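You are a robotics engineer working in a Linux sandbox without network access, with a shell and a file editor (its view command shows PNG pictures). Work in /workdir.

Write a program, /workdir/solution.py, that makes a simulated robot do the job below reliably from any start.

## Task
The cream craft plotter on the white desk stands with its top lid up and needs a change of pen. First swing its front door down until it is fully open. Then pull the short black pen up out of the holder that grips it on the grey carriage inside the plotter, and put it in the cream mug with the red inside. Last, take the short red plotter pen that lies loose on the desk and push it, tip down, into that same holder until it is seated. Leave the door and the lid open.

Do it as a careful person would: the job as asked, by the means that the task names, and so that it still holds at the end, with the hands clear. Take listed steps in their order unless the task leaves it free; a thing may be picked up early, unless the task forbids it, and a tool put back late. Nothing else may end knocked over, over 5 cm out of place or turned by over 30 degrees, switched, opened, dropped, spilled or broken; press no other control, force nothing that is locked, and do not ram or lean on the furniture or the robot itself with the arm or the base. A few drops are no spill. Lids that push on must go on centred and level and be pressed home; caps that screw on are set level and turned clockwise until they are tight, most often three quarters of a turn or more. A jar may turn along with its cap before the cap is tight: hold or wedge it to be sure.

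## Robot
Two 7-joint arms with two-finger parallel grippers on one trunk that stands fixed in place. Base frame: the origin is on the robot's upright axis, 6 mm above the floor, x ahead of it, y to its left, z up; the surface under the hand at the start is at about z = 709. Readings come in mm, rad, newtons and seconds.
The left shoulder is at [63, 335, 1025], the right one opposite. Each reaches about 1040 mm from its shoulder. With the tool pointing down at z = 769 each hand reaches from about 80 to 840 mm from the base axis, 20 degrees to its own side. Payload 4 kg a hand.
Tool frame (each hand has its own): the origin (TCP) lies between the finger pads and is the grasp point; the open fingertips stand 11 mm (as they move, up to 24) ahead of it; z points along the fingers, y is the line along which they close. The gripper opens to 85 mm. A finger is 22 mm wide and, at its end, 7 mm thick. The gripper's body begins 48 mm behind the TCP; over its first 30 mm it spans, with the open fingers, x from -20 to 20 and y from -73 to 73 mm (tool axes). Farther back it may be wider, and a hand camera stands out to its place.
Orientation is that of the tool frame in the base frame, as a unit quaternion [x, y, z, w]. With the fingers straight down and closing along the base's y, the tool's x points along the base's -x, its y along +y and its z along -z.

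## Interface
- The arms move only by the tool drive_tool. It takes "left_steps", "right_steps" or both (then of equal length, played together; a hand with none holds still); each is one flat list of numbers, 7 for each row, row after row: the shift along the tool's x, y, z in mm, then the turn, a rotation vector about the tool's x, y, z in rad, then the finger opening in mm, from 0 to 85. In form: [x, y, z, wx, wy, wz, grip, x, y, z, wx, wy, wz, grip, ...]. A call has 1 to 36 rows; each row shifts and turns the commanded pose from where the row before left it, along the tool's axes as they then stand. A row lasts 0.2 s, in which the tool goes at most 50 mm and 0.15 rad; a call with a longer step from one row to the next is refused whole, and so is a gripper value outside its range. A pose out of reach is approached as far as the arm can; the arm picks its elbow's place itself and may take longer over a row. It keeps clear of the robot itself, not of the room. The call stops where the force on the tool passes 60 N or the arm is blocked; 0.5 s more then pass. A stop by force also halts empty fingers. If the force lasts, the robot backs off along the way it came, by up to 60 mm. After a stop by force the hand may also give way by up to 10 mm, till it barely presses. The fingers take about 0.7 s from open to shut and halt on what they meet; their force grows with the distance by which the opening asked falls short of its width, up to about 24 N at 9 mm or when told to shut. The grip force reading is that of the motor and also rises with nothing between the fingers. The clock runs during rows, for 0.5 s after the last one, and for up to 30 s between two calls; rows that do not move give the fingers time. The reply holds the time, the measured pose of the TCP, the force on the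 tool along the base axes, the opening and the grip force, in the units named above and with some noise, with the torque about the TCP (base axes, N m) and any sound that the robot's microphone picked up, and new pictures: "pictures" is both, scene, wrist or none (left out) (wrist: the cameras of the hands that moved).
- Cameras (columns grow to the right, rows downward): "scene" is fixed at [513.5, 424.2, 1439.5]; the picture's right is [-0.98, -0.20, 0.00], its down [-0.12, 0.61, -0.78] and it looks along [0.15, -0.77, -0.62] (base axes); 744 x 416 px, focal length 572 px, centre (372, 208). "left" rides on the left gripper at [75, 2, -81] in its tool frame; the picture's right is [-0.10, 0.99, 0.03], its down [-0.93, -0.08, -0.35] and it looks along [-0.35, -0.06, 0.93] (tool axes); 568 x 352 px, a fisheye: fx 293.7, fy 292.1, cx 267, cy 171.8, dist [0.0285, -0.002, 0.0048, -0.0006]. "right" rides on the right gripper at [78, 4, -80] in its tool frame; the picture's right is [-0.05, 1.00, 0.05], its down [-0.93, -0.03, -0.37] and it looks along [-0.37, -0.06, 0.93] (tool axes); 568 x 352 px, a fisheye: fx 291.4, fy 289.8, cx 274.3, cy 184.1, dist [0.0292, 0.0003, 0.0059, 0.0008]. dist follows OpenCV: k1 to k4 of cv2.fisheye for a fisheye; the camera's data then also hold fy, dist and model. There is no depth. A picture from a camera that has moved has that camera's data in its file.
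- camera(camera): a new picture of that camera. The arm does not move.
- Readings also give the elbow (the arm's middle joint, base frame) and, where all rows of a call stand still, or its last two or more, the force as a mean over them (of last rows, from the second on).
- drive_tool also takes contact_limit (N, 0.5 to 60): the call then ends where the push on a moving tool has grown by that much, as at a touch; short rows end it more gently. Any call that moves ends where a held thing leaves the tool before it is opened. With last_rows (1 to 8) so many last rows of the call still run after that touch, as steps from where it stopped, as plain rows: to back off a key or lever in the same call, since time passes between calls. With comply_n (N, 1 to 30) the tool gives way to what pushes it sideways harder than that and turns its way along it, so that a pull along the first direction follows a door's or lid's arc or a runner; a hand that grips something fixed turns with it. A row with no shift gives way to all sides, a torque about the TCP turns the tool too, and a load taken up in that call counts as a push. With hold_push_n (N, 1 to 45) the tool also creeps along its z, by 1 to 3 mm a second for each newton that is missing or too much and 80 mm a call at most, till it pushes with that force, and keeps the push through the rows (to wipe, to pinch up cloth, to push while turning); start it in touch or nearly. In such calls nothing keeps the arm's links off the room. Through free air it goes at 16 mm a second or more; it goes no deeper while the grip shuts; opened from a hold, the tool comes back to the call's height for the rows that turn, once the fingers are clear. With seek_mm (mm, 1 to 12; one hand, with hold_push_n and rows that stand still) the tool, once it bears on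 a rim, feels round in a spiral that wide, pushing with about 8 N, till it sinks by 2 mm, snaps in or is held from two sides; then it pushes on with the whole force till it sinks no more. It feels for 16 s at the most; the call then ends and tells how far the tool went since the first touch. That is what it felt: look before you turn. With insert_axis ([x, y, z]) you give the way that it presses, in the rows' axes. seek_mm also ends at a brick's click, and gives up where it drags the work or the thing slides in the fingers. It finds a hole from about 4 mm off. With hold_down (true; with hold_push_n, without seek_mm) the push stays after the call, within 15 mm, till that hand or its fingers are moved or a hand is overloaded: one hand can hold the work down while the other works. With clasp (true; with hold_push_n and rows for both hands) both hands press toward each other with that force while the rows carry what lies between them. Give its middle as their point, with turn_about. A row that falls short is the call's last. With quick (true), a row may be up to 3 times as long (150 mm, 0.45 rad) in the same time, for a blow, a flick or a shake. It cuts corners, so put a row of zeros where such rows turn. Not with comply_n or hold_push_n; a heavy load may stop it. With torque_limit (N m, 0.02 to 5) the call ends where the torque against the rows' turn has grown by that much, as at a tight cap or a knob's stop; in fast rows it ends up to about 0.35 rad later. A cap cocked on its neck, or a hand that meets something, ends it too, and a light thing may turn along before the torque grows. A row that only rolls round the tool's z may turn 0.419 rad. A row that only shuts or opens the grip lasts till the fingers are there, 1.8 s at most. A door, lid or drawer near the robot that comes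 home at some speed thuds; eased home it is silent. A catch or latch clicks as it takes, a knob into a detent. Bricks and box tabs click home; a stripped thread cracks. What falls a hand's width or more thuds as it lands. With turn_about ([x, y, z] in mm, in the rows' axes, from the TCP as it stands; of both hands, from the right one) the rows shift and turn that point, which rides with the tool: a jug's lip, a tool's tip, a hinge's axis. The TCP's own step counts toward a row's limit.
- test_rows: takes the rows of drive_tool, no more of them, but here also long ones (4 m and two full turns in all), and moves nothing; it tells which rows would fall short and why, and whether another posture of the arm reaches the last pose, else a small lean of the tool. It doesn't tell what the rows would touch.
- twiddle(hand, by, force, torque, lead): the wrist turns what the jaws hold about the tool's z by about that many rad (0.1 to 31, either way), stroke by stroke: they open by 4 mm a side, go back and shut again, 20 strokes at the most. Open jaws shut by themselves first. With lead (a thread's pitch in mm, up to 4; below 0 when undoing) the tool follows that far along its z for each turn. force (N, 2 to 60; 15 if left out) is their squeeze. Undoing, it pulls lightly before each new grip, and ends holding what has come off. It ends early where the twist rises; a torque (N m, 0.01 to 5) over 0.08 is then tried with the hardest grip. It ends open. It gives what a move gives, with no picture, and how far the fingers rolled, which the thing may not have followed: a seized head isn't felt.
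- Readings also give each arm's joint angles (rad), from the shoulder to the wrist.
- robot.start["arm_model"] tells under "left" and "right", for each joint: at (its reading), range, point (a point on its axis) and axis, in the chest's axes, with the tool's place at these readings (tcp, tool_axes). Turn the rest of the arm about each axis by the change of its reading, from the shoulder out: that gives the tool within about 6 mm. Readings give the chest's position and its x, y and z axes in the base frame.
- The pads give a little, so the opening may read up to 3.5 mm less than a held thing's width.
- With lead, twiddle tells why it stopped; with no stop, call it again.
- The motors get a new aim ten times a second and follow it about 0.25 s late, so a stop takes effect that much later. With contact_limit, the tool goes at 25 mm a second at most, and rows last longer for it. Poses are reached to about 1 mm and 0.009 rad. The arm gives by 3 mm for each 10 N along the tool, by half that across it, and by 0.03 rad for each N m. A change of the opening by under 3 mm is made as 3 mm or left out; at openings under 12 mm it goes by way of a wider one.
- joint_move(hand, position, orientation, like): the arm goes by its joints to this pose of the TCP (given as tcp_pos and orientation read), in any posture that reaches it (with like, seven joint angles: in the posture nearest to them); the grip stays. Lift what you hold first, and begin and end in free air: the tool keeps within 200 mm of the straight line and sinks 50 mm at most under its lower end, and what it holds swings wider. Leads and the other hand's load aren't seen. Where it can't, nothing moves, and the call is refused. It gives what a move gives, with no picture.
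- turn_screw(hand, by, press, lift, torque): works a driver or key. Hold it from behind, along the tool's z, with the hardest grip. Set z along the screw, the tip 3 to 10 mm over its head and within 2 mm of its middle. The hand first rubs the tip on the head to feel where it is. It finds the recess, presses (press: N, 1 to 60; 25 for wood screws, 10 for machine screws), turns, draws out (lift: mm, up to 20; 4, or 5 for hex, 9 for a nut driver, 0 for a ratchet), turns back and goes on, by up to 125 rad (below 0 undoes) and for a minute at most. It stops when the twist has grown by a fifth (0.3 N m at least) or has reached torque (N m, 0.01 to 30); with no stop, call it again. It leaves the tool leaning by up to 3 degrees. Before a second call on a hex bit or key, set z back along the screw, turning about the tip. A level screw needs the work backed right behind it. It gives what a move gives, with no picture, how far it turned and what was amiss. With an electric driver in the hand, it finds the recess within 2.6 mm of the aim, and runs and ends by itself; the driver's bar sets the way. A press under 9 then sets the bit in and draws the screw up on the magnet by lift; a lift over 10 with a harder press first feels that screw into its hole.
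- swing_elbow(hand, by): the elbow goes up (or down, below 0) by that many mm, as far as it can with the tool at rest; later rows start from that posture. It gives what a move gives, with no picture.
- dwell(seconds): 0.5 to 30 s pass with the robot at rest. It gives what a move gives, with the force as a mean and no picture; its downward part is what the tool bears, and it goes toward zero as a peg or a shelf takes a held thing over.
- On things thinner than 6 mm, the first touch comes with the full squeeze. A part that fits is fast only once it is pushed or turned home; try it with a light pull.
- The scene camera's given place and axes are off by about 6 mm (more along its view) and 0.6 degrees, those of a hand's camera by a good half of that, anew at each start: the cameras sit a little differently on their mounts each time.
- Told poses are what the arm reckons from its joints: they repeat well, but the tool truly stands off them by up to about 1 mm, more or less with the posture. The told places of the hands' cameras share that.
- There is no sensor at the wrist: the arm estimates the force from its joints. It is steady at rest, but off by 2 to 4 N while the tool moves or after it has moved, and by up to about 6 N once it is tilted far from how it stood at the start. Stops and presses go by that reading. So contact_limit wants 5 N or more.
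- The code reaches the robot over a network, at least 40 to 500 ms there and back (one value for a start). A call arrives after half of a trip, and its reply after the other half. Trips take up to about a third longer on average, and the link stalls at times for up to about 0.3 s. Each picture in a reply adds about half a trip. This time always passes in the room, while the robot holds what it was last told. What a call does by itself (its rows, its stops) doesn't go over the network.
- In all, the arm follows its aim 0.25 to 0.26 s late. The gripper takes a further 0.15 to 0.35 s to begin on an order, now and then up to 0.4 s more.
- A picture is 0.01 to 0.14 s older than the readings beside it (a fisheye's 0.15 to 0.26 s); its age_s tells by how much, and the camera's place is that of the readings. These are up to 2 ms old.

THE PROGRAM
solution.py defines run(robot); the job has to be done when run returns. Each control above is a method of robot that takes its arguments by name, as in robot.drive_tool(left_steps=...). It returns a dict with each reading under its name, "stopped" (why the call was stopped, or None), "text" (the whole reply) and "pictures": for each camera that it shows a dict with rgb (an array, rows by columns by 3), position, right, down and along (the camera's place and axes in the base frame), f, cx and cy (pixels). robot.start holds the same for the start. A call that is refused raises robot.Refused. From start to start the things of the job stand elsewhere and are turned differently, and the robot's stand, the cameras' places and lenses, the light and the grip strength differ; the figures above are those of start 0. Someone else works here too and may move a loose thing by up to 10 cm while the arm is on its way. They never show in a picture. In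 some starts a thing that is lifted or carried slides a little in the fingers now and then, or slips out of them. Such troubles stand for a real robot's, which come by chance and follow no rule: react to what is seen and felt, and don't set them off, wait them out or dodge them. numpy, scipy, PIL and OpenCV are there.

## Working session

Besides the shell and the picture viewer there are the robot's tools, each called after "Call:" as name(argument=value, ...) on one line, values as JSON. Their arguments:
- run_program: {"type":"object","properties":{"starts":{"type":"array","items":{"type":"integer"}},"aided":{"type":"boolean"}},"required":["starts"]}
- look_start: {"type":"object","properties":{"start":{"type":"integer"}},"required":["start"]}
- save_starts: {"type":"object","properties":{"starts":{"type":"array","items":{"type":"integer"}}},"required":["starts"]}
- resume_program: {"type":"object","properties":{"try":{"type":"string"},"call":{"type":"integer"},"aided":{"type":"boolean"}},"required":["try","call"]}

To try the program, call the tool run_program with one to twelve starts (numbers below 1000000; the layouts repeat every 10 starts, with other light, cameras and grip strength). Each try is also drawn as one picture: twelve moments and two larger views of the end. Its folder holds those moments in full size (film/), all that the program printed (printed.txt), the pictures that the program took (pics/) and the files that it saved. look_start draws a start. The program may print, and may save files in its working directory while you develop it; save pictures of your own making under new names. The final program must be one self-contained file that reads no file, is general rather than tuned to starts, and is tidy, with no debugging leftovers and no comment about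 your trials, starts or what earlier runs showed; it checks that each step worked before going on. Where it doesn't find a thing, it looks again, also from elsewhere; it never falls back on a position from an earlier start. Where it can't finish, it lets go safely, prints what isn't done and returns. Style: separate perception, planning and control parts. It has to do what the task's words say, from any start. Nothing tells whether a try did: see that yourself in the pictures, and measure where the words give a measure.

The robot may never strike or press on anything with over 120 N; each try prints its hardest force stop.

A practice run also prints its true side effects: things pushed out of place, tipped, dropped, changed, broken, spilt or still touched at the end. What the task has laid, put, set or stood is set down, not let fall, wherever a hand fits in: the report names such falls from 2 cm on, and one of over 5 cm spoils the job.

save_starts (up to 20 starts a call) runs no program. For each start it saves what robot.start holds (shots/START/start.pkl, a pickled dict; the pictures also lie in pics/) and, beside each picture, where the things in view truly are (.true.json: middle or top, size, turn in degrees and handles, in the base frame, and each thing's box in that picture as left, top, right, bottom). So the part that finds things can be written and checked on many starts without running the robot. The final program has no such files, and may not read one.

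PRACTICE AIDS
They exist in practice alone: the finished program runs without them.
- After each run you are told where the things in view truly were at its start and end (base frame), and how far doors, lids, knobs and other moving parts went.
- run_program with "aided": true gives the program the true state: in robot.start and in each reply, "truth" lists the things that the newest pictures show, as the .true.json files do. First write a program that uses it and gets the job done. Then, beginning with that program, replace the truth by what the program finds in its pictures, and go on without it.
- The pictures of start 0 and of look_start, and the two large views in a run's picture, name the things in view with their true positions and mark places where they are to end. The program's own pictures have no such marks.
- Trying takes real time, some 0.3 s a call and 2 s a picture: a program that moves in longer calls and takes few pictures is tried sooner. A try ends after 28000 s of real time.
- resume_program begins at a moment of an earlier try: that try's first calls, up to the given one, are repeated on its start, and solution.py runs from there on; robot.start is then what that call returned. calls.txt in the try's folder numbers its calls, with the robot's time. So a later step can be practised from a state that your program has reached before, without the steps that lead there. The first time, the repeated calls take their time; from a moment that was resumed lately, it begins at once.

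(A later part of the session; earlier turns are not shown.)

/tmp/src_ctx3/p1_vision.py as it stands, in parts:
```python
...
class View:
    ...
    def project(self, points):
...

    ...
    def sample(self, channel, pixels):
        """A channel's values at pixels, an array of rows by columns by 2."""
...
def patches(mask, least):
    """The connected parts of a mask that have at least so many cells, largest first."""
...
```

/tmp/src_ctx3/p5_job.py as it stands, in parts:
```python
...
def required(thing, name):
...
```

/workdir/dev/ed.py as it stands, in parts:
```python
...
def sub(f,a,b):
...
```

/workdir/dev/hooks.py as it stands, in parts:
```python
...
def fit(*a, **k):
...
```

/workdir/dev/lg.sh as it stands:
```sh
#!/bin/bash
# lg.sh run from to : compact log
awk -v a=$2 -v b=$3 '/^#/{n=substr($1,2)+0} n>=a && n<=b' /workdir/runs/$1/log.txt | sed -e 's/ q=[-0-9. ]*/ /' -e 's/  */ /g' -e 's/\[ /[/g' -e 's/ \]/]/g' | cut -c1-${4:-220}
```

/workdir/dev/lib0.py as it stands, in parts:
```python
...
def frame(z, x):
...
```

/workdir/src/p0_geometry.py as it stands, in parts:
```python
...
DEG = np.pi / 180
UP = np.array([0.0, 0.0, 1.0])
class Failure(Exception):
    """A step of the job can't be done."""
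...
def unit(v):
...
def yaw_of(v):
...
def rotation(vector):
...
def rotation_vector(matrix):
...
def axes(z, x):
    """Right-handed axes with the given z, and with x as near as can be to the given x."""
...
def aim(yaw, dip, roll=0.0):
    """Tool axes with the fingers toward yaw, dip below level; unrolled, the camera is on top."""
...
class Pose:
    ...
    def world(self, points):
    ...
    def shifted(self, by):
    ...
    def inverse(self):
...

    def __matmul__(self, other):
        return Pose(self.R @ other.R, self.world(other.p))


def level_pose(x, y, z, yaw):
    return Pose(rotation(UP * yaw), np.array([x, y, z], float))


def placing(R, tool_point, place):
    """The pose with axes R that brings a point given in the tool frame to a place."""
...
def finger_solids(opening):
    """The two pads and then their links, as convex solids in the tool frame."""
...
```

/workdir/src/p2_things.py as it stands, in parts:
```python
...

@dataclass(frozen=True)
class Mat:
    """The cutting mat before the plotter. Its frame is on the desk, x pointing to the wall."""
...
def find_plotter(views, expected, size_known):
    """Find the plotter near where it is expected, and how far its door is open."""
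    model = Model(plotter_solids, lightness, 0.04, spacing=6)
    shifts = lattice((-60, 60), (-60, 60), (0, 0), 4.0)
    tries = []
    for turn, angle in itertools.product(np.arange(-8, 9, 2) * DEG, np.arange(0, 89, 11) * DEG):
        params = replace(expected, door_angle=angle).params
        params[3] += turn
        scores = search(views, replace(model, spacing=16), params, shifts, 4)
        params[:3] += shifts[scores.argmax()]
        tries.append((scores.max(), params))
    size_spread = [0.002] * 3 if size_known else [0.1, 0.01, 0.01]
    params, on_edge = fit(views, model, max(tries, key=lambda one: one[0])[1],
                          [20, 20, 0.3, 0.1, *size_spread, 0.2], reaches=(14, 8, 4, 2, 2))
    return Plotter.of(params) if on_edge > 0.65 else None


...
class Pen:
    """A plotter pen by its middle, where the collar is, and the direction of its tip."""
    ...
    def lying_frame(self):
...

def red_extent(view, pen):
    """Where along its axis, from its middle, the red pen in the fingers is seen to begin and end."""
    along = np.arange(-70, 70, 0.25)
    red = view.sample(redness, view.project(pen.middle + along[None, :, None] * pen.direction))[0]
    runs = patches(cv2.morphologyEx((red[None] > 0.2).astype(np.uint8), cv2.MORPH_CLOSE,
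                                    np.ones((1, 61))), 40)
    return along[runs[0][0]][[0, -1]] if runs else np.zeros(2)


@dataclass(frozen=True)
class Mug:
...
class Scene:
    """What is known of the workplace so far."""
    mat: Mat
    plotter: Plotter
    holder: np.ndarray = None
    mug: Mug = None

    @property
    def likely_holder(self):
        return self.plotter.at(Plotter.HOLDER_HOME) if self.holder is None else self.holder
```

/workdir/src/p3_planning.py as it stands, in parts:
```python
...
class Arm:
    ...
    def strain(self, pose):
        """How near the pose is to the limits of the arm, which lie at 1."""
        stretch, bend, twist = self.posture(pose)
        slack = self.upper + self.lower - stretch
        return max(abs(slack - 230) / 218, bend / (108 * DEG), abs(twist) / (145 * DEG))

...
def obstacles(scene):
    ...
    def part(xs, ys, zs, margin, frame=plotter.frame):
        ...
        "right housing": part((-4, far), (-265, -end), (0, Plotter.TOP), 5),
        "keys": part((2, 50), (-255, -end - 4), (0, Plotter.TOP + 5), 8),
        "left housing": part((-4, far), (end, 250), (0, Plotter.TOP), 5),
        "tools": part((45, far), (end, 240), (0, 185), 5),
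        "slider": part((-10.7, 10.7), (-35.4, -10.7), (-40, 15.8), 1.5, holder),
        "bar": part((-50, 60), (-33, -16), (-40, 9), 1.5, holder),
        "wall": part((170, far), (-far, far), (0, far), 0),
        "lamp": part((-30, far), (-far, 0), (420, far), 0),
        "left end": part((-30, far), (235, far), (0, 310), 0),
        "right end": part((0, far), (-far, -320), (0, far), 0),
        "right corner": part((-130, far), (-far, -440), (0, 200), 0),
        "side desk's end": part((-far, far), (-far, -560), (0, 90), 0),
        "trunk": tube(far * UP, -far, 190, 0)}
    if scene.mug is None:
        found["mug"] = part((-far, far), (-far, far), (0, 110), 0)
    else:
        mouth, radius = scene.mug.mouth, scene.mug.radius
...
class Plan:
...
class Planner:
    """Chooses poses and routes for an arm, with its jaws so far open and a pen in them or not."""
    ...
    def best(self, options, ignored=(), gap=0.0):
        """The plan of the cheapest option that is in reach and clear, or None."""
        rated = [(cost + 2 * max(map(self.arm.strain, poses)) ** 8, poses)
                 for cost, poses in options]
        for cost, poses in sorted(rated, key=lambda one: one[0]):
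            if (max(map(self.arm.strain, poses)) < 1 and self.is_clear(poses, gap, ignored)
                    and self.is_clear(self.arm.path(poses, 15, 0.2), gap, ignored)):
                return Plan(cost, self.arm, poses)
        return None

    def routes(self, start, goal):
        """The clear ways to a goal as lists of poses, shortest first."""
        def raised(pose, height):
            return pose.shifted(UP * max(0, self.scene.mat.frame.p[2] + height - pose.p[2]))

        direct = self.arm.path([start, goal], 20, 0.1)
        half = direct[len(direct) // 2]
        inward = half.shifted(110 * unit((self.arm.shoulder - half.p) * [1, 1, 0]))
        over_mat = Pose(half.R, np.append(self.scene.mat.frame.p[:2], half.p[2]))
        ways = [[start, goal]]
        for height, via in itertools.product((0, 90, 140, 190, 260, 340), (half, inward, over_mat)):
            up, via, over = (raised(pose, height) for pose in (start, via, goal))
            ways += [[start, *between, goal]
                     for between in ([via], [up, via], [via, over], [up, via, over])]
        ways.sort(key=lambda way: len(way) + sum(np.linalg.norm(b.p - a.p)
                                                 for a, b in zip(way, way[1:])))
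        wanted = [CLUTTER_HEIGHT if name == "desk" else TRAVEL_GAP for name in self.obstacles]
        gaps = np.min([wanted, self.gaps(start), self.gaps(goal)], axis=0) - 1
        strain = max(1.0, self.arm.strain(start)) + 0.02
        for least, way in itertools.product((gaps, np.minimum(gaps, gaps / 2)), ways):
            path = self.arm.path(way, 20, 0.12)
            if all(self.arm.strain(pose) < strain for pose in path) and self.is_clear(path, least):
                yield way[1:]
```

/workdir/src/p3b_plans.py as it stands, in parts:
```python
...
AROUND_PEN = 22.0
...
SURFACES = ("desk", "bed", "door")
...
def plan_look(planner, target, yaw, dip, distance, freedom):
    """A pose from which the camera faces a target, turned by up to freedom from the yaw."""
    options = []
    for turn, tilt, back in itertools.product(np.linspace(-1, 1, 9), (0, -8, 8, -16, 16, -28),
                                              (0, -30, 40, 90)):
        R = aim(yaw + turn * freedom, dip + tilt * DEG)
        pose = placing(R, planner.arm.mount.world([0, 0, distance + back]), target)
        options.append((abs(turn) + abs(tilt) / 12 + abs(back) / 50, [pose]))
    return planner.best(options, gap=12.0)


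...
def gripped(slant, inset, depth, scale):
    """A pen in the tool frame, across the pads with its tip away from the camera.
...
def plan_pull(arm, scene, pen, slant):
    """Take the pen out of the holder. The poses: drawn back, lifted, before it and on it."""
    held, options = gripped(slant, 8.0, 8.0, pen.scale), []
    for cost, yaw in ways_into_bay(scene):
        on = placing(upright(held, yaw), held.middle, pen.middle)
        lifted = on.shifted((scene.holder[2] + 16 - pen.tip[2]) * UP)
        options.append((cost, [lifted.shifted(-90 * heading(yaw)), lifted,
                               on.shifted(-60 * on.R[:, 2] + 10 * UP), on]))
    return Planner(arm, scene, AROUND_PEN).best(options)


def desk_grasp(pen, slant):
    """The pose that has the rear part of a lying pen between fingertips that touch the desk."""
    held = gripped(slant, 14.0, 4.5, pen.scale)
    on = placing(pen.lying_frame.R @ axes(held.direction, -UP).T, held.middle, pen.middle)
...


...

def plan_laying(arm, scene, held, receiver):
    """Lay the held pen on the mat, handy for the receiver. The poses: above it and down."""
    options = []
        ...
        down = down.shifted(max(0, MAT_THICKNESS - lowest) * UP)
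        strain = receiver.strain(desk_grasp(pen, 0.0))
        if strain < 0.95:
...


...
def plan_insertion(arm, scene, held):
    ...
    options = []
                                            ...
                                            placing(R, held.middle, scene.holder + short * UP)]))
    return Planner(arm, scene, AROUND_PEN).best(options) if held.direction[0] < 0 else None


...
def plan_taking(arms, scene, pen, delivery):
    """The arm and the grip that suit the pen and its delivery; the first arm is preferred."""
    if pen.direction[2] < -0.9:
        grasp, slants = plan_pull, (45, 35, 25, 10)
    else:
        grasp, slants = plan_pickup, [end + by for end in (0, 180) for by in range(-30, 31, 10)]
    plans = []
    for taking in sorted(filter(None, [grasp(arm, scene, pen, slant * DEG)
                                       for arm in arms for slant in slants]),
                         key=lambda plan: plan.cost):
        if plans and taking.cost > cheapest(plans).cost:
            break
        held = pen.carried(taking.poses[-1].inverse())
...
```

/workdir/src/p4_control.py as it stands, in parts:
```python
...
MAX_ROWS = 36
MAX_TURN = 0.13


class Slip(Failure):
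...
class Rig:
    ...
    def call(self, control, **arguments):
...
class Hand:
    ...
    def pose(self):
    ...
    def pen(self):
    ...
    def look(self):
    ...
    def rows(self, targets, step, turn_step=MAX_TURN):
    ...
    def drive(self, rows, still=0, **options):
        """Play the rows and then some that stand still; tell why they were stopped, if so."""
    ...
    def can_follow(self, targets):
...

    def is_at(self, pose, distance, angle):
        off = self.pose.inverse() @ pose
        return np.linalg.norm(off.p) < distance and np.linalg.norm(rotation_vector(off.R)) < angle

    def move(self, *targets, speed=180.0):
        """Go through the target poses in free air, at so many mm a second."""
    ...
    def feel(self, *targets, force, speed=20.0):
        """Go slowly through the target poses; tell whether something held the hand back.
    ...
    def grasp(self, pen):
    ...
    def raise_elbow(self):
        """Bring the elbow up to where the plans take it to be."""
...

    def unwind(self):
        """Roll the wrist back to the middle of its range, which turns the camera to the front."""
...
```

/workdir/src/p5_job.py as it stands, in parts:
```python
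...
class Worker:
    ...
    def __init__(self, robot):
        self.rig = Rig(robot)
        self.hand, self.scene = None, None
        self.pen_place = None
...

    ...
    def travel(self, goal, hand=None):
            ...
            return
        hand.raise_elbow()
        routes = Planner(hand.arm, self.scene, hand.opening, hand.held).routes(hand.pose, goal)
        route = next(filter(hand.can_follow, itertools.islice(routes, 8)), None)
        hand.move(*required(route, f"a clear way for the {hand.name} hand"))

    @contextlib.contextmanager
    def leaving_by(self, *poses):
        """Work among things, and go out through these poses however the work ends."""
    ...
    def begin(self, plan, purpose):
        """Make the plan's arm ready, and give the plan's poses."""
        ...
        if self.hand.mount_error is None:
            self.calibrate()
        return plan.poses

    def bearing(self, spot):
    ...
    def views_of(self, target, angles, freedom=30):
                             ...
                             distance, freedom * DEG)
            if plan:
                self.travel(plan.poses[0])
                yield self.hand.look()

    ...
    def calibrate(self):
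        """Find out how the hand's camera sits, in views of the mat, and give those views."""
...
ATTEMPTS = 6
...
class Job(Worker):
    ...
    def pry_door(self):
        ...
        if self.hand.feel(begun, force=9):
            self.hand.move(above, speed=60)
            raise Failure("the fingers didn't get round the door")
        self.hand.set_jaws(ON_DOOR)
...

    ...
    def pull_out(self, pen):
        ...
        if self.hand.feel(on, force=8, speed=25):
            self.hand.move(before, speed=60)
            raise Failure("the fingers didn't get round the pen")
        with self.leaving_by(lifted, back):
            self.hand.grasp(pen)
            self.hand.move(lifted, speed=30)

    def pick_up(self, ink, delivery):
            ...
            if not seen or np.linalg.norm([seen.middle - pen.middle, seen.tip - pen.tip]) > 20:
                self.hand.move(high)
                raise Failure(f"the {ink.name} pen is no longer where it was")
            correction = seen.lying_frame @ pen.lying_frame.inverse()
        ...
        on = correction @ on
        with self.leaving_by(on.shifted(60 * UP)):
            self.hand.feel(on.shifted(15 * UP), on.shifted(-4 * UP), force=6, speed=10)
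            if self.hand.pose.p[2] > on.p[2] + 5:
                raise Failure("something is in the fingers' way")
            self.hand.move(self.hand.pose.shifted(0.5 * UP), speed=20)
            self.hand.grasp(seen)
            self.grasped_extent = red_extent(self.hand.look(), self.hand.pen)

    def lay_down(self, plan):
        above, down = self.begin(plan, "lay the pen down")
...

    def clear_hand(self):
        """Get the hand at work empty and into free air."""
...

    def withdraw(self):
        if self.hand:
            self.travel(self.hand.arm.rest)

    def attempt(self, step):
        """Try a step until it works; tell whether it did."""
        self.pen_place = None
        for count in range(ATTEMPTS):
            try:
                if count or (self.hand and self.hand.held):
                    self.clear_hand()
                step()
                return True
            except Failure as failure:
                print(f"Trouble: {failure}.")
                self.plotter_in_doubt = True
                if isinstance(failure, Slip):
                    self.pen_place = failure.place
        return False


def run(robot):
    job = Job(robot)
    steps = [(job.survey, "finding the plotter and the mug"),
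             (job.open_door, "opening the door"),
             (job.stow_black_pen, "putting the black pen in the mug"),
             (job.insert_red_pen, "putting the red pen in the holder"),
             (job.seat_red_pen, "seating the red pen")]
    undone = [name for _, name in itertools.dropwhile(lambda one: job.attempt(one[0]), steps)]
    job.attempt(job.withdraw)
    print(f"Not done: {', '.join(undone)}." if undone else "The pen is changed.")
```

View /workdir/dev/o.png

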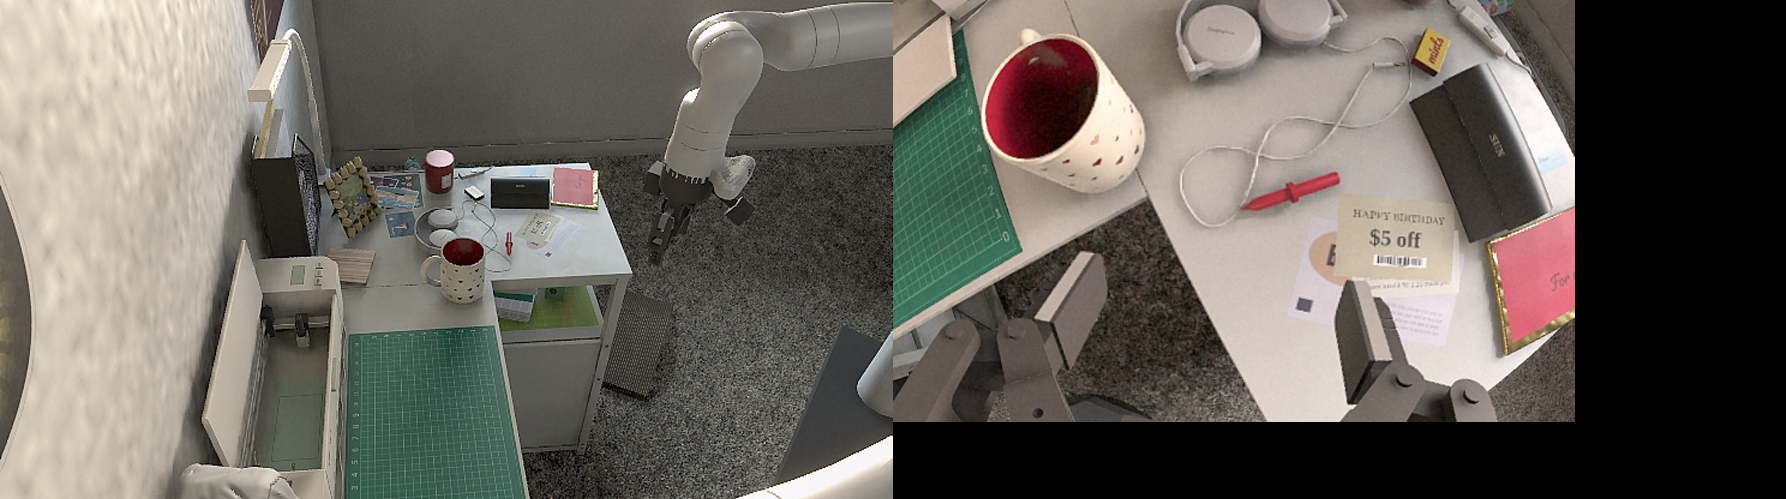

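```bash
cd /workdir && for r in 012_start1 016_start3 016_start8 016_start2; do grep -E "pry_door" runs/$r/log.txt | grep -v set_jaws | sed -e 's/<open_door//' -e 's/!! stopped.*/STOP/' -e 's/  */ /g'| cut -c1-150; echo; done
```

```text
#34 t=43 l move<travel<pry_door p=[ -5.3 165.3 182. ] F=[-2 0 -3] o=60.5 ez=1297 q=0.2 0.9 -0.1 1.4 0.9 0.4 1.2
#35 t=44 l move<travel<pry_door p=[ -5.4 164.3 181.4] F=[-2 1 0] o=60.5 ez=1297 q=0.2 0.9 -0.1 1.4 0.9 0.4 1.1
#36 t=48 l feel<pry_door p=[ -5. 163.4 111.3] F=[-1 0 0] o=60.5 ez=1260 q=0.3 1.0 0.1 1.4 1.0 0.2 1.0
#38 t=54 l move<pry_door p=[-14.3 168.7 111.9] F=[-1 0 -2] o=40.3 ez=1247 q=-0.2 1.0 -0.5 1.4 1.2 0.2 1.5
#40 t=60 l feel<pry_door p=[-63.7 168. 95.6] F=[-1 -2 -1] o=60.5 ez=1281 q=0.1 0.9 0.0 1.7 1.0 -0.2 1.4
#41 t=62 l move<pry_door p=[-64.1 167.9 175.4] F=[-2 0 -1] o=60.5 ez=1311 q=-0.2 0.8 -0.5 1.6 1.2 0.1 1.4

#55 t=69 l move<travel<pry_door p=[ -5.2 171.2 186. ] F=[ 0 -3 2] o=60.5 ez=1335 q=0.2 0.7 0.1 1.5 0.7 0.3 1.3
#56 t=73 l feel<pry_door p=[ -5.2 170.8 115. ] F=[ 0 -3 2] o=60.5 ez=1298 q=0.3 0.9 0.2 1.5 0.7 0.2 1.2
#58 t=79 l move<pry_door p=[-14.1 175. 116.1] F=[ 2 -2 0] o=40.5 ez=1302 q=-0.2 0.9 -0.3 1.6 0.9 0.1 1.6
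#60 t=84 l feel<pry_door p=[-65. 174.9 100.3] F=[ 1 -2 1] o=60.5 ez=1324 q=0.0 0.8 0.0 1.8 0.9 -0.2 1.6
#61 t=87 l move<pry_door p=[-65.1 175.7 180.5] F=[ 2 -1 2] o=60.5 ez=1354 q=-0.3 0.7 -0.4 1.7 0.9 0.1 1.6

#32 t=54 l move<travel<pry_door p=[ -7. 169. 183.9] F=[-1 2 1] o=60.4 ez=1310 q=0.1 0.8 -0.0 1.4 0.7 0.4 1.3
#33 t=55 l move<travel<pry_door p=[ -5.1 167.4 184.4] F=[-1 2 1] o=60.4 ez=1310 q=0.1 0.8 -0.0 1.4 0.7 0.4 1.3
#34 t=60 l feel<pry_door p=[ -4.9 166.9 114.4] F=[-1 2 1] o=60.4 ez=1274 q=0.2 0.9 0.1 1.4 0.8 0.2 1.1
#36 t=67 l move<pry_door p=[-14.4 171.3 114.8] F=[-1 2 2] o=40.4 ez=1274 q=-0.3 0.9 -0.4 1.5 1.0 0.1 1.6
#38 t=72 l feel<pry_door p=[-64.6 170.9 98. ] F=[0 4 3] o=60.4 ez=1300 q=-0.1 0.9 -0.0 1.7 0.9 -0.1 1.5
#39 t=75 l move<pry_door p=[-64.8 171.7 178. ] F=[-1 3 2] o=60.4 ez=1331 q=-0.3 0.8 -0.4 1.6 1.0 0.2 1.6

#32 t=44 l move<travel<pry_door p=[ -4.8 174.4 188.9] F=[2 0 3] o=60.5 ez=1318 q=-0.2 0.8 -0.6 1.5 1.3 1.1 0.4
#33 t=48 l feel<pry_door p=[ -5.3 172.2 117.7] F=[ 0 -2 3] o=60.5 ez=1284 q=-0.2 0.9 -0.6 1.5 1.4 1.0 0.2
#35 t=54 l move<pry_door p=[-14.4 177.5 119.1] F=[ 1 -1 2] o=40.5 ez=1314 q=-0.4 0.8 -0.6 1.8 1.8 0.7 0.3
#37 t=59 l feel<pry_door p=[-64.1 176.6 102.4] F=[ 0 -1 4] o=60.5 ez=1315 q=-0.3 0.8 -0.6 1.9 1.9 0.8 0.1
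#38 t=62 l move<pry_door p=[-63.2 177.4 183.3] F=[2 0 3] o=60.5 ez=1361 q=-0.4 0.7 -0.7 1.9 1.6 0.7 0.4
#39 t=63 l move<pry_door p=[-64.8 176.4 182. ] F=[ 1 -1 3] o=60.5 ez=1360 q=-0.3 0.7 -0.7 1.9 1.6 0.7 0.4
```

```bash
cd /workdir && python3 - <<'EOF'
exec(open('/workdir/dev/ed.py').read())
# perception
sub('p2','''    size_spread = [0.002] * 3 if size_known else [0.1, 0.01, 0.01]
    params, on_edge = fit(views, model, max(tries, key=lambda one: one[0])[1],
                          [20, 20, 0.3, 0.1, *size_spread, 0.2], reaches=(14, 8, 4, 2, 2))''',
'''    size_spread = [0.001] * 3 if size_known else [0.1, 0.01, 0.01]
    params, on_edge = fit(views, model, max(tries, key=lambda one: one[0])[1],
                          [20, 20, 0.2, 0.1, *size_spread, 0.2], reaches=(14, 8, 4, 2, 2))''')
s=open('src/p2_things.py').read(); a=s.index('def red_extent'); b=s.index('@dataclass(frozen=True)\nclass Mug')
open('src/p2_things.py','w').write(s[:a]+'''def red_extent(view, pen):
    """Where the red pen in the fingers is seen to begin and to end, measured from its middle."""
    along, across = np.meshgrid(np.arange(-60, 60, 0.25), np.arange(-4, 5))
    grid = pen.middle + along[..., None] * pen.direction + across[..., None] * view.tool.R[:, 1]
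    red = view.sample(redness, view.project(grid)).max(0, keepdims=True) > 0.2
    runs = patches(cv2.morphologyEx(red.astype(np.uint8), cv2.MORPH_CLOSE, np.ones((1, 41))), 40)
    return along[:1][runs[0]][[0, -1]] if runs else np.zeros(2)


'''+s[b:])
sub('p2','''    mug: Mug = None
''','''    mug: Mug = None
    failed_poses: tuple = ()
''')
# planning
sub('p0','''    def __matmul__(self, other):
        return Pose(self.R @ other.R, self.world(other.p))
''','''    def __matmul__(self, other):
        return Pose(self.R @ other.R, self.world(other.p))

    def is_near(self, other, distance, angle):
        off = self.inverse() @ other
        return np.linalg.norm(off.p) < distance and np.linalg.norm(rotation_vector(off.R)) < angle
''')
sub('p4','''    def is_at(self, pose, distance, angle):
        off = self.pose.inverse() @ pose
        return np.linalg.norm(off.p) < distance and np.linalg.norm(rotation_vector(off.R)) < angle

''','')
for f in ('src/p4_control.py','src/p5_job.py'):
    s=open(f).read(); open(f,'w').write(s.replace('.is_at(','.pose.is_near('))
sub('p3','''        return max(abs(slack - 230) / 218, bend / (108 * DEG), abs(twist) / (145 * DEG))''',
'''        twist_limit = np.interp(bend / DEG, (25, 45), (170, 145)) * DEG
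        return max(abs(slack - 230) / 218, bend / (108 * DEG), abs(twist) / twist_limit)''')
sub('p3','part((-30, far), (235, far), (0, 310), 0)','part((-21, far), (234, far), (0, 310), 0)')
sub('p3','''        rated = [(cost + 2 * max(map(self.arm.strain, poses)) ** 8, poses)
                 for cost, poses in options]
''','''        def extra_cost(poses):
            failures = sum(poses[-1].is_near(pose, 20, 8 * DEG) for pose in self.scene.failed_poses)
            return 2 * max(map(self.arm.strain, poses)) ** 8 + 2 * failures

        rated = [(cost + extra_cost(poses), poses) for cost, poses in options]
''')
sub('p3','strain = max(1.0, self.arm.strain(start)) + 0.02','strain = max(1.0, self.arm.strain(start), self.arm.strain(goal)) + 0.02')
s=open('src/p3b_plans.py').read(); a=s.index('def desk_grasp'); b=s.index('def plan_laying')
s=s[:a]+'''def desk_grasp(pen, slant=0.0, lean=0.0):
    """The pose that has a lying pen between fingertips that touch the desk.

    They take its rear part, or the front part, which lies higher, if the hand leans aside.
    """
    held = gripped(slant, 57.0 if lean else 14.0, 4.5, pen.scale)
    leaning = pen.lying_frame.R @ rotation(lean * UP)
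    on = placing(leaning @ axes(held.direction, -UP).T, held.middle, pen.middle)
    lowest = on.world(finger_solids(AROUND_PEN)[:2])[..., 2].min()
    desk = pen.middle[2] - Pen.COLLAR * pen.scale
    return on.shifted(leaning[:, 0] * (desk - lowest) / leaning[2, 0])


def plan_pickup(arm, scene, pen, slant, lean):
    """Take a lying pen. The poses: well above it, just above it and on it."""
    on, planner = desk_grasp(pen, slant, lean), Planner(arm, scene, AROUND_PEN)
    cost = 6 * abs(np.sin(slant)) + 10 * abs(lean)
    homeward = unit((arm.shoulder - on.p) * [1, 1, 0])
    options = [(cost + back / 60, [on.shifted(115 * UP + back * homeward), on.shifted(35 * UP), on])
               for back in (0, 30)]
    return (planner.best(options, SURFACES) or planner.best(
        [(cost + 10, poses) for cost, poses in options], (*SURFACES, "mug's handle")))


'''+s[b:]
a=s.index('    if pen.direction[2] < -0.9:'); b=s.index('        if plans and taking.cost')
s=s[:a]+'''    if pen.direction[2] < -0.9:
        takings = [plan_pull(arm, scene, pen, slant * DEG)
                   for arm, slant in itertools.product(arms, (45, 35, 25, 10))]
    else:
        takings = [plan_pickup(arm, scene, pen, (end + slant) * DEG, lean * DEG)
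                   for arm, end, slant, lean in itertools.product(
                       arms, (0, 180), range(-40, 41, 10), range(-22, 23, 11))]
    plans = []
    for taking in sorted(filter(None, takings), key=lambda plan: plan.cost)[:12]:
'''+s[b:]
open('src/p3b_plans.py','w').write(s)
sub('p3b','''    options = []
    for (cost, yaw), short in''','''    if held.direction[0] > 0 or held.middle[0] > -15:
        return None
    options = []
    for (cost, yaw), short in''')
sub('p3b','.best(options) if held.direction[0] < 0 else None','.best(options)')
sub('p3b','desk_grasp(pen, 0.0)','desk_grasp(pen)')
# control
sub('p4','MAX_TURN = 0.13\n','MAX_TURN = 0.13\nEASY_POSTURE = [0.0, 0.5, 0.0, 1.6, 0.0, 1.0, 0.0]\n')
sub('p4','''    def unwind(self):''','''    def settle(self, pose):
        """Go to a pose by the joints, ending with the elbow up and the wrist untwisted."""
        self.rig.call("joint_move", hand=self.name, position=pose.p.tolist(), like=EASY_POSTURE,
                      orientation=Rotation.from_matrix(pose.R).as_quat().tolist())

    def unwind(self):''')
# job
sub('p5','''        hand.raise_elbow()
        routes = Planner(hand.arm, self.scene, hand.opening, hand.held).routes(hand.pose, goal)
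        route = next(filter(hand.can_follow, itertools.islice(routes, 8)), None)
        hand.move(*required(route, f"a clear way for the {hand.name} hand"))
''','''        planner = Planner(hand.arm, self.scene, hand.opening, hand.held)
        for prepare in (hand.raise_elbow, lambda: self.regroup(hand)):
            prepare()
            for route in itertools.islice(planner.routes(hand.pose, goal), 6):
                if hand.can_follow(route):
                    hand.move(*route)
                    return
        raise Failure(f"there is no clear way for the {hand.name} hand")

    def regroup(self, hand):
        """Lift a hand high over the mat, and let its arm take an easy posture there."""
        start, over_mat = hand.pose, self.scene.mat.frame.world([-80, 0, 280])
        lifted = start.shifted(max(0, over_mat[2] - 80 - start.p[2]) * UP)
        hand.drive(hand.rows([lifted], 15))
        hand.drive(hand.rows([Pose(start.R, over_mat)], 30))
        hand.settle(Pose(aim(yaw_of(over_mat - hand.arm.shoulder), 55 * DEG), over_mat))
''')
sub('p5','''            self.hand.move(above, speed=60)
            raise Failure("the fingers didn't get round the door")''','''            raise Failure("the fingers didn't get round the door")''')
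sub('p5','''            self.hand.move(before, speed=60)
            raise Failure("the fingers didn't get round the pen")
        with self.leaving_by(lifted, back):
            self.hand.grasp(pen)
            self.hand.move(lifted, speed=30)
''','''            raise Failure("the fingers didn't get round the pen")
        self.hand.grasp(pen)
        self.hand.move(lifted, speed=30)
        self.hand.move(back, speed=100)
''')
sub('p5','''                self.hand.move(high)
''','')
sub('p5','''        with self.leaving_by(on.shifted(60 * UP)):
            self.hand.feel(on.shifted(15 * UP), on.shifted(-4 * UP), force=6, speed=10)
            if self.hand.pose.p[2] > on.p[2] + 5:
                raise Failure("something is in the fingers' way")
            self.hand.move(self.hand.pose.shifted(0.5 * UP), speed=20)
            self.hand.grasp(seen)
            self.grasped_extent = red_extent(self.hand.look(), self.hand.pen)
''','''        self.hand.feel(on.shifted(15 * UP), on.shifted(-4 * UP), force=6, speed=10)
        if self.hand.pose.p[2] > on.p[2] + 6:
            raise Failure("something is in the fingers' way")
        self.hand.move(self.hand.pose.shifted(0.5 * UP), speed=20)
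        self.hand.grasp(seen)
        self.grasped_extent = red_extent(self.hand.look(), self.hand.pen)
        self.hand.move(on.shifted(60 * UP), speed=60)
''')
sub('p5','''            if plan:
                return plan.poses
''','''            if plan:
                return self.begin(plan, "deliver the pen")
''')
sub('p5','''            self.calibrate()
        return plan.poses''','''            self.calibrate()
        self.plan = plan
        return plan.poses''')
sub('p5','self.hand, self.scene = None, None','self.hand, self.scene, self.plan = None, None, None')
s=open('src/p5_job.py').read(); a=s.index('    def clear_hand'); b=s.index('def run(robot)')
s=s[:a]+'''    def withdraw(self):
        if self.hand:
            self.travel(self.hand.arm.rest)

    def note(self, failure):
        print(f"Trouble: {failure}.")
        self.plotter_in_doubt = True
        if isinstance(failure, Slip):
            self.pen_place = failure.place
        elif self.plan:
            self.scene.failed_poses += (self.plan.poses[-1],)

    def recover(self):
        """Get the hand at work empty and into free air; as a last resort it unloads right there."""
        hand = self.hand
        for last_resort in (False, False, True) if hand else ():
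            try:
                if hand.held and last_resort:
                    height = hand.pose.p[2] - self.scene.mat.frame.p[2]
                    self.lay_down(Plan(0.0, hand.arm, [hand.pose, hand.pose.shifted(-height * UP)]))
                elif hand.held:
                    self.lay_down(plan_laying(hand.arm, self.scene, hand.held, hand.arm))
                self.regroup(hand)
                return
            except Failure as failure:
                self.note(failure)

    def attempt(self, step):
        """Try a step until it works; tell whether it did."""
        self.pen_place = None
        for _ in range(ATTEMPTS):
            try:
                step()
                return True
            except Failure as failure:
                self.note(failure)
            self.recover()
        return False


'''+s[b:]
open('src/p5_job.py','w').write(s)
EOF
dev/build.sh dev/hooks.py; python3 dev/t_plan.py | grep -v push
```

```text
1862 solution.py
1964
0 pry 0.4 [636, 628, 608, 557, 566] | black R25 1.2 (10,70)tip0 | red+1 R0 1.8 (-20,0)tip24 | red-1 R0 1.7 (-20,0)tip24 t9.6
1 pry 0.5 [572, 566, 553, 503, 508] | black L35 0.9 (-42,70)tip2 | red+1 R0 2.0 (-20,0)tip22 | red-1 R0 1.9 (-20,0)tip22 t10.3
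2 pry 0.0 [545, 533, 464, 428, 443] | black L25 4.9 (-68,40)tip14 | red+1 R-40 9.9 L0 0.8 (-25,0)tip25 | red-1 R160 8.2 L0 0.8 (-25,0)tip25 t13.0
3 pry 0.4 [551, 540, 522, 471, 483] | black L25 0.5 (-44,60)tip0 | red+1 R0 1.9 (-20,0)tip24 | red-1 R0 1.9 (-20,0)tip24 t9.3
4 pry 0.5 [663, 656, 646, 595, 603] | black L25 4.1 (-34,50)tip10 | red+1 R0 3.1 (-10,0)tip24 | red-1 L0 2.2 (-25,0)tip24 t12.0
5 pry 0.4 [653, 645, 632, 581, 590] | black L25 0.9 (-39,60)tip0 | red+1 R170 7.7 L0 1.1 (-25,0)tip24 | red-1 L0 2.6 (-25,0)tip24 t18.6
6 pry 0.0 [589, 581, 504, 475, 484] | black L25 6.1 (-72,40)tip11 | red+1 R-20 10.8 L0 1.1 (-35,0)tip23 | red-1 R160 10.3 L0 2.0 (-35,0)tip23 t13.3
7 pry 0.5 [547, 539, 525, 474, 483] | black L35 0.5 (-44,70)tip0 | red+1 R0 2.5 (-10,0)tip23 | red-1 R0 2.5 (-10,0)tip23 t12.3
8 pry 0.4 [576, 568, 548, 498, 507] | black L35 1.2 (-45,60)tip2 | red+1 R0 2.7 (-10,0)tip23 | red-1 R0 2.7 (-10,0)tip23 t11.9
9 pry 0.5 [605, 594, 588, 537, 549] | black L25 0.5 (-35,60)tip0 | red+1 R0 2.3 (-10,0)tip25 | red-1 R0 2.3 (-10,0)tip25 t11.4
```

Call:
run_program(starts=[2,3,6], aided=true)

```text
start 2: the program ran to its end; ended at 830 s after 458 calls; force stops 0; side effects: none; picture: runs/017_start2/film.png
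truly, at the start (base frame, mm): plotter front door middle [822.0, 279.0, 797.0], turned to 0.0 degrees (shut 0.0, open 88.0); plotter pen middle [956.0, 220.0, 799.0], turned -49.0 degrees; heart mug middle [843.0, -91.0, 781.0], turned 43.0 degrees; plotter pen middle [821.0, -276.0, 736.0], turned 41.0 degrees; pen holder top [956.0, 220.0, 757.0], turned -49.0 degrees; padded floral pouch middle [332.0, 627.0, 758.0]; spiral coloring book middle [333.0, 626.0, 738.0], turned -57.0 degrees; stiff dust cover middle [571.0, 670.0, 881.0], turned -49.0 degrees; drawing pad middle [333.0, 623.0, 730.0], turned -56.0 degrees; charging cable plug middle [503.0, 623.0, 731.0], turned 41.0 degrees; tablet cover middle [469.0, 445.0, 739.0], turned to -0.0 degrees (shut 0.0, open 150.0); tablet middle [469.0, 445.0, 732.0], turned -53.0 degrees
truly, at the end (base frame, mm): plotter front door middle [784.0, 246.0, 749.0], turned to 88.0 degrees (shut 0.0, open 88.0); heart mug middle [843.0, -91.0, 781.0], turned 43.0 degrees; plotter pen middle [681.0, 127.0, 738.0], turned -9.0 degrees; pen holder top [946.0, 220.0, 757.0], turned -49.0 degrees; stiff dust cover middle [571.0, 670.0, 881.0], turned -49.0 degrees; tablet cover middle [469.0, 445.0, 739.0], turned to -0.0 degrees (shut 0.0, open 150.0); padded floral pouch middle [332.0, 627.0, 758.0]; tablet middle [469.0, 445.0, 732.0], turned -53.0 degrees; spiral coloring book middle [333.0, 626.0, 738.0], turned -57.0 degrees; drawing pad middle [333.0, 623.0, 730.0], turned -56.0 degrees
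truly, parts that move: plotter front door turns from 0 (shut) to 88 (open) degrees: 0 at the start, 0 to 88 on the way, 88 at the end; tablet cover turns from 0 (shut) to 150 (open) degrees: -0 at the start, -0 to -0 on the way, -0 at the end; plotter power key slides from 0 (shut) to 2 (open) mm: -0 at the start, -0 to -0 on the way, -0 at the end; plotter lid turns from 0 (shut) to 92 (open) degrees: 92 at the start, 92 to 92 on the way, 92 at the end; plotter heart key slides from 0 (shut) to 2 (open) mm: -0 at the start, -0 to -0 on the way, -0 at the end; plotter pen holder slides from 0 (shut) to 9 (open) mm: -0 at the start, -0 to 8.8 on the way, -0 at the end; plotter slider slides from -34 (shut) to 34 (open) mm: 0 at the start, -6.8 to 0 on the way, -6.8 at the end; plotter star key slides from 0 (shut) to 2 (open) mm: -0 at the start, -0 to -0 on the way, -0 at the end
Trouble: the red pen didn't go into the holder.
Trouble: the red pen didn't go into the holder.
Trouble: the red pen didn't go into the holder.
Trouble: the red pen didn't go into the holder.
Trouble: the red pen didn't go into the holder.
Trouble: the red pen didn't go into the holder.
Not done: putting the red pen in the holder, seating the red pen.

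start 3: the program ran to its end; ended at 364 s after 227 calls; force stops 0; side effects: none; picture: runs/017_start3/film.png
truly, at the start (base frame, mm): plotter front door middle [796.0, 108.0, 790.0], turned to 0.0 degrees (shut 0.0, open 88.0); plotter pen middle [863.0, -20.0, 792.0], turned -88.0 degrees; heart mug middle [635.0, -191.0, 768.0], turned -132.0 degrees; plotter pen middle [445.0, -248.0, 730.0], turned 8.0 degrees; pen holder top [863.0, -20.0, 751.0], turned -88.0 degrees; headphone cord middle [501.0, -364.0, 724.0]; headphones middle [614.0, -362.0, 735.0], turned -92.0 degrees; store flyer middle [354.0, -357.0, 722.0], its own corners [[369.0, -276.0, 722.0], [277.0, -387.0, 722.0], [340.0, -439.0, 722.0], [431.0, -327.0, 722.0]], 100% lying open; birthday coupon middle [382.0, -386.0, 723.0], its own corners [[381.0, -322.0, 722.0], [326.0, -415.0, 723.0], [384.0, -449.0, 722.0], [439.0, -356.0, 722.0]], 100% lying open; receipt middle [359.0, -385.0, 723.0], its own corners [[357.0, -328.0, 723.0], [313.0, -419.0, 722.0], [362.0, -442.0, 722.0], [405.0, -351.0, 722.0]], 100% lying open; headphone jack plug middle [521.0, -458.0, 725.0], turned -108.0 degrees; glasses case flap middle [411.0, -500.0, 761.0], turned to -0.0 degrees (shut 0.0, open 140.0); candle lid middle [602.0, -545.0, 799.0], turned -150.0 degrees; glasses case middle [412.0, -493.0, 742.0], turned -94.0 degrees; mint box middle [518.0, -508.0, 728.0], turned -56.0 degrees; sea postcard middle [692.0, -404.0, 722.0], turned -80.0 degrees
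truly, at the end (base frame, mm): plotter front door middle [747.0, 106.0, 743.0], turned to 88.0 degrees (shut 0.0, open 88.0); heart mug middle [635.0, -191.0, 768.0], turned -132.0 degrees; plotter pen middle [864.0, -20.0, 791.0], turned -80.0 degrees; pen holder top [864.0, -20.0, 749.0], turned -88.0 degrees; glasses case flap middle [411.0, -500.0, 761.0], turned to -0.0 degrees (shut 0.0, open 140.0); glasses case middle [412.0, -493.0, 742.0], turned -94.0 degrees; receipt middle [359.0, -385.0, 723.0], its own corners [[357.0, -328.0, 723.0], [313.0, -419.0, 722.0], [362.0, -442.0, 722.0], [405.0, -351.0, 722.0]], 100% lying open; birthday coupon middle [382.0, -386.0, 723.0], its own corners [[381.0, -322.0, 722.0], [326.0, -415.0, 723.0], [384.0, -449.0, 722.0], [439.0, -356.0, 722.0]], 100% lying open; envelope middle [276.0, -529.0, 730.0], its own corners [[242.0, -449.0, 730.0], [216.0, -591.0, 730.0], [310.0, -608.0, 730.0], [336.0, -467.0, 730.0]], 100% lying open; store flyer middle [354.0, -357.0, 722.0], its own corners [[369.0, -276.0, 722.0], [277.0, -387.0, 722.0], [340.0, -439.0, 722.0], [431.0, -327.0, 722.0]], 100% lying open; padded mailer middle [271.0, -526.0, 726.0]; gift tag middle [380.0, -584.0, 722.0], turned -98.0 degrees; candle lid middle [602.0, -545.0, 799.0], turned -150.0 degrees; headphone cord middle [501.0, -364.0, 724.0]; headphone jack plug middle [521.0, -458.0, 725.0], turned -108.0 degrees; mint box middle [518.0, -508.0, 728.0], turned -56.0 degrees
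truly, parts that move: plotter front door turns from 0 (shut) to 88 (open) degrees: 0 at the start, 0 to 88 on the way, 88 at the end; glasses case flap turns from 0 (shut) to 140 (open) degrees: -0 at the start, -0 to -0 on the way, -0 at the end; plotter power key slides from 0 (shut) to 2 (open) mm: -0 at the start, -0 to -0 on the way, -0 at the end; plotter lid turns from 0 (shut) to 92 (open) degrees: 92 at the start, 92 to 92 on the way, 92 at the end; plotter heart key slides from 0 (shut) to 2 (open) mm: -0 at the start, -0 to -0 on the way, -0 at the end; plotter pen holder slides from 0 (shut) to 9 (open) mm: -0 at the start, -0 to 8.6 on the way, 1.1 at the end; plotter slider slides from -34 (shut) to 34 (open) mm: 0 at the start, -0.4 to 1.7 on the way, 1.7 at the end; plotter star key slides from 0 (shut) to 2 (open) mm: -0 at the start, -0 to -0 on the way, -0 at the end
Trouble: the red pen has shifted in the fingers.
The pen is changed.

start 6: the program ran to its end; ended at 762 s after 438 calls; force stops 0; side effects: none; picture: runs/017_start6/film.png
truly, at the start (base frame, mm): plotter front door middle [857.0, 232.0, 775.0], turned to 0.0 degrees (shut 0.0, open 88.0); plotter pen middle [989.0, 180.0, 777.0], turned -47.0 degrees; heart mug middle [877.0, -131.0, 759.0], turned -135.0 degrees; plotter pen middle [824.0, -263.0, 716.0], turned 42.0 degrees; pen holder top [989.0, 180.0, 736.0], turned -47.0 degrees; tablet cover middle [507.0, 380.0, 718.0], turned to -0.0 degrees (shut 0.0, open 150.0); tablet middle [507.0, 380.0, 712.0], turned -51.0 degrees; stiff dust cover middle [598.0, 603.0, 857.0], turned -47.0 degrees; vinyl scraper card middle [759.0, 434.0, 814.0], turned -54.0 degrees; weeding pick middle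 [784.0, 432.0, 831.0], turned -62.0 degrees; sewing machine middle [602.0, 623.0, 851.0], turned -47.0 degrees; grid craft mat middle [730.0, 139.0, 709.0], turned -46.0 degrees; padded floral pouch middle [368.0, 552.0, 737.0]; charging cable plug middle [534.0, 555.0, 711.0], turned 43.0 degrees; spiral coloring book middle [368.0, 551.0, 717.0], turned -55.0 degrees
truly, at the end (base frame, mm): plotter front door middle [821.0, 199.0, 728.0], turned to 88.0 degrees (shut 0.0, open 88.0); heart mug middle [877.0, -131.0, 759.0], turned -135.0 degrees; plotter pen middle [683.0, 124.0, 717.0], turned 160.0 degrees; pen holder top [922.0, 203.0, 736.0], turned -47.0 degrees; padded floral pouch middle [368.0, 552.0, 737.0]; spiral coloring book middle [368.0, 551.0, 717.0], turned -55.0 degrees; drawing pad middle [368.0, 548.0, 710.0], turned -54.0 degrees
truly, parts that move: plotter front door turns from 0 (shut) to 88 (open) degrees: 0 at the start, 0 to 88 on the way, 88 at the end; tablet cover turns from 0 (shut) to 150 (open) degrees: -0 at the start, -0 to -0 on the way, -0 at the end; plotter power key slides from 0 (shut) to 2 (open) mm: -0 at the start, -0 to -0 on the way, -0 at the end; plotter lid turns from 0 (shut) to 92 (open) degrees: 92 at the start, 92 to 92 on the way, 92 at the end; plotter heart key slides from 0 (shut) to 2 (open) mm: -0 at the start, -0 to -0 on the way, -0 at the end; plotter pen holder slides from 0 (shut) to 9 (open) mm: -0 at the start, -0 to 8.5 on the way, -0 at the end; plotter slider slides from -33 (shut) to 33 (open) mm: 0 at the start, -33.2 to 0.6 on the way, -33.2 at the end; plotter star key slides from 0 (shut) to 2 (open) mm: -0 at the start, -0 to -0 on the way, -0 at the end
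Trouble: the red pen didn't go into the holder.
Trouble: the red pen didn't go into the holder.
Trouble: the red pen didn't go into the holder.
Trouble: the red pen didn't go into the holder.
Trouble: the red pen didn't go into the holder.
Trouble: the red pen didn't go into the holder.
Not done: putting the red pen in the holder, seating the red pen.
```

```bash
cd /workdir; for r in 2 6 3; do echo start $r; dev/lg.sh 017_start$r 0 300 170 | grep -E "red_extent|feel<insert|move<insert|find_holder |MOVED (pen holder|plotter pen holder)" | sed -e 's/ez=[0-9]* //' -e 's/!! stopped[^!]*/STOP /' | head -19; done; python3 dev/mont.py 4 1.6 $(for f in $(ls runs/017_start2/v*insertredpen.pkl | head -2) $(ls runs/017_start6/v*insertredpen.pkl | head -2) $(ls runs/017_start3/v*pickup.pkl | sed -n 3p) $(ls runs/017_start3/v*insertredpen.pkl); do echo $f:170,170,400,352; done)
```

```text
start 2
 find_holder [955.8 219.9 799.4] [0.77] 0.4s
 find_holder [955.4 220. 799.2] [0.75] 0.4s
 red_extent [-43.2 41.2] [] 0.0s
 red_extent [-44.2 41.5] [] 0.0s
#150 t=252 l move<insert_red_pen p=[44.4 -122.5 149.8] F=[0 -3 4] o=10.8 !! held off [1.2 -0.9 -1.] tilt 0 vs 0
 red_extent [-46. 40.2] [] 0.0s
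 MOVED plotter pen holder [956.0, 220.0, 785.0] [956.0, 220.0, 776.0]
#152 t=256 l feel<insert_red_pen p=[44.6 -123.2 109.3] F=[0 -2 13] o=10.8 !! held off [1.5 -0.3 -1.] tilt 1 vs 1
#153 t=257 l feel<insert_red_pen p=[44.9 -122.7 108.6] F=[1 -1 6] o=10.8 !! held off [1.4 0.3 -0.9] tilt 1 vs 0
 red_extent [-46.2 31.5] [] 0.0s
 MOVED plotter pen holder [955.0, 220.0, 776.0] [954.0, 219.0, 785.0]
#155 t=260 l move<insert_red_pen p=[-19.7 -93.8 165.2] F=[0 -2 5] o=10.8 !! held off [1.9 -0.5 -0.9] tilt 0 vs 0
#156 t=262 l move<insert_red_pen p=[-19.7 -92.6 165.] F=[0 -3 5] o=10.8 !! held off [1.1 0.3 -1.4] tilt 0 vs 0
 find_holder [953.8 219.4 798.8] [0.76] 0.4s
 red_extent [-44.5 41.2] [] 0.0s
#207 t=362 l move<insert_red_pen p=[44.7 -119.7 147.6] F=[0 -3 5] o=10.8 !! held off [0.7 0. -0.9] tilt 1 vs 0
 red_extent [-45.5 42.5] [] 0.0s
 MOVED plotter pen holder [954.0, 219.0, 785.0] [955.0, 219.0, 776.0]
#209 t=366 l feel<insert_red_pen p=[45.5 -120.2 110.2] F=[0 -3 11] o=10.8 !! held off [0.8 0.2 -0.3] tilt 1 vs 1
start 6
 find_holder [989.5 179.2 776.6] [0.75] 0.4s
 find_holder [989.6 179.5 776.4] [0.77] 0.4s
 red_extent [-47. 39.8] [] 0.0s
 red_extent [-43. 41.8] [] 0.0s
#150 t=237 l move<insert_red_pen p=[43.8 -114.7 145.6] F=[0 1 -1] o=10.5 !! held off [3.1 -1.2 -2.3] tilt 1 vs 0
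 red_extent [-44.5 41.] [] 0.0s
 MOVED plotter pen holder [989.0, 180.0, 763.0] [989.0, 181.0, 754.0]
#152 t=241 l feel<insert_red_pen p=[45.1 -115.3 113.3] F=[0 1 1] o=10.5 STOP 
#153 t=242 r feel<insert_red_pen p=[-840.4 -122.6 422.3] F=[0 1 0] o=84.7 
 red_extent [-44.5 39.2] [] 0.0s
 MOVED plotter pen holder [989.0, 181.0, 754.0] [958.0, 183.0, 763.0]
#155 t=245 l move<insert_red_pen p=[-13.8 -74.8 161.3] F=[2 2 0] o=10.5 !! held off [3.6 -1. -2.8] tilt 0 vs 0
 find_holder [957.1 182.3 776.7] [0.7] 0.4s
 red_extent [-43. 42.] [] 0.0s
#202 t=330 l move<insert_red_pen p=[21.3 -96.1 146.1] F=[0 -1 -1] o=9.9 !! held off [2.4 0.2 -2.7] tilt 1 vs 0
 red_extent [-44. 43.2] [] 0.0s
 MOVED plotter pen holder [958.0, 183.0, 763.0] [956.0, 181.0, 754.0]
#204 t=334 l feel<insert_red_pen p=[21.3 -96.4 114.6] F=[1 1 3] o=9.9 STOP 
#205 t=335 r feel<insert_red_pen p=[-839. -126.4 422.2] F=[1 1 -2] o=84.7 
start 3
 find_holder [862.8 -20.1 792.2] [0.65] 0.4s
 find_holder [862.9 -20.1 791.7] [0.64] 0.4s
 red_extent [-45.2 38.8] [] 0.0s
#125 t=186 r move<insert_red_pen p=[41.9 -123.6 150.] F=[-3 -1 0] o=10.5 !! held off [-1.4 -0.8 -1.] tilt 1 vs 1
 red_extent [-42.8 44.8] [] 0.0s
#127 t=189 r move<insert_red_pen p=[-24.4 -99.4 164.9] F=[-3 -1 0] o=10.5 !! held off [-1.5 -0.9 -1.] tilt 0 vs 0
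 find_holder [863.9 -21.2 791.] [0.78] 0.4s
 red_extent [-44. 41.8] [] 0.0s
#177 t=282 r move<insert_red_pen p=[41.2 -127.1 148.6] F=[-1 -2 -1] o=10.5 !! held off [1.1 -1.3 -2.3] tilt 1 vs 0
 red_extent [-44.2 41.8] [] 0.0s
 MOVED plotter pen holder [863.0, -20.0, 777.0] [863.0, -20.0, 769.0]
#179 t=286 r feel<insert_red_pen p=[41.5 -126.8 105.7] F=[-2 -2 3] o=10.5 !! held off [2. -0.7 -2.5] tilt 1 vs 0
#180 t=287 r feel<insert_red_pen p=[41.5 -126.8 105.9] F=[-3 -1 -1] o=10.5 !! held off [1.9 -0.8 -2.4] tilt 0 vs 0
 red_extent [-45. 27.] [] 0.0s
#183 t=292 r move<insert_red_pen p=[-28.5 -114.7 163.5] F=[-2 -1 0] o=16.8 
 find_holder [862.7 -20.9 791.2] [0.7] 0.4s
 MOVED plotter pen holder [863.0, -20.0, 769.0] [863.0, -20.0, 777.0]
 find_holder [864.9 -20.1 791.5] [0.79] 0.4s
```

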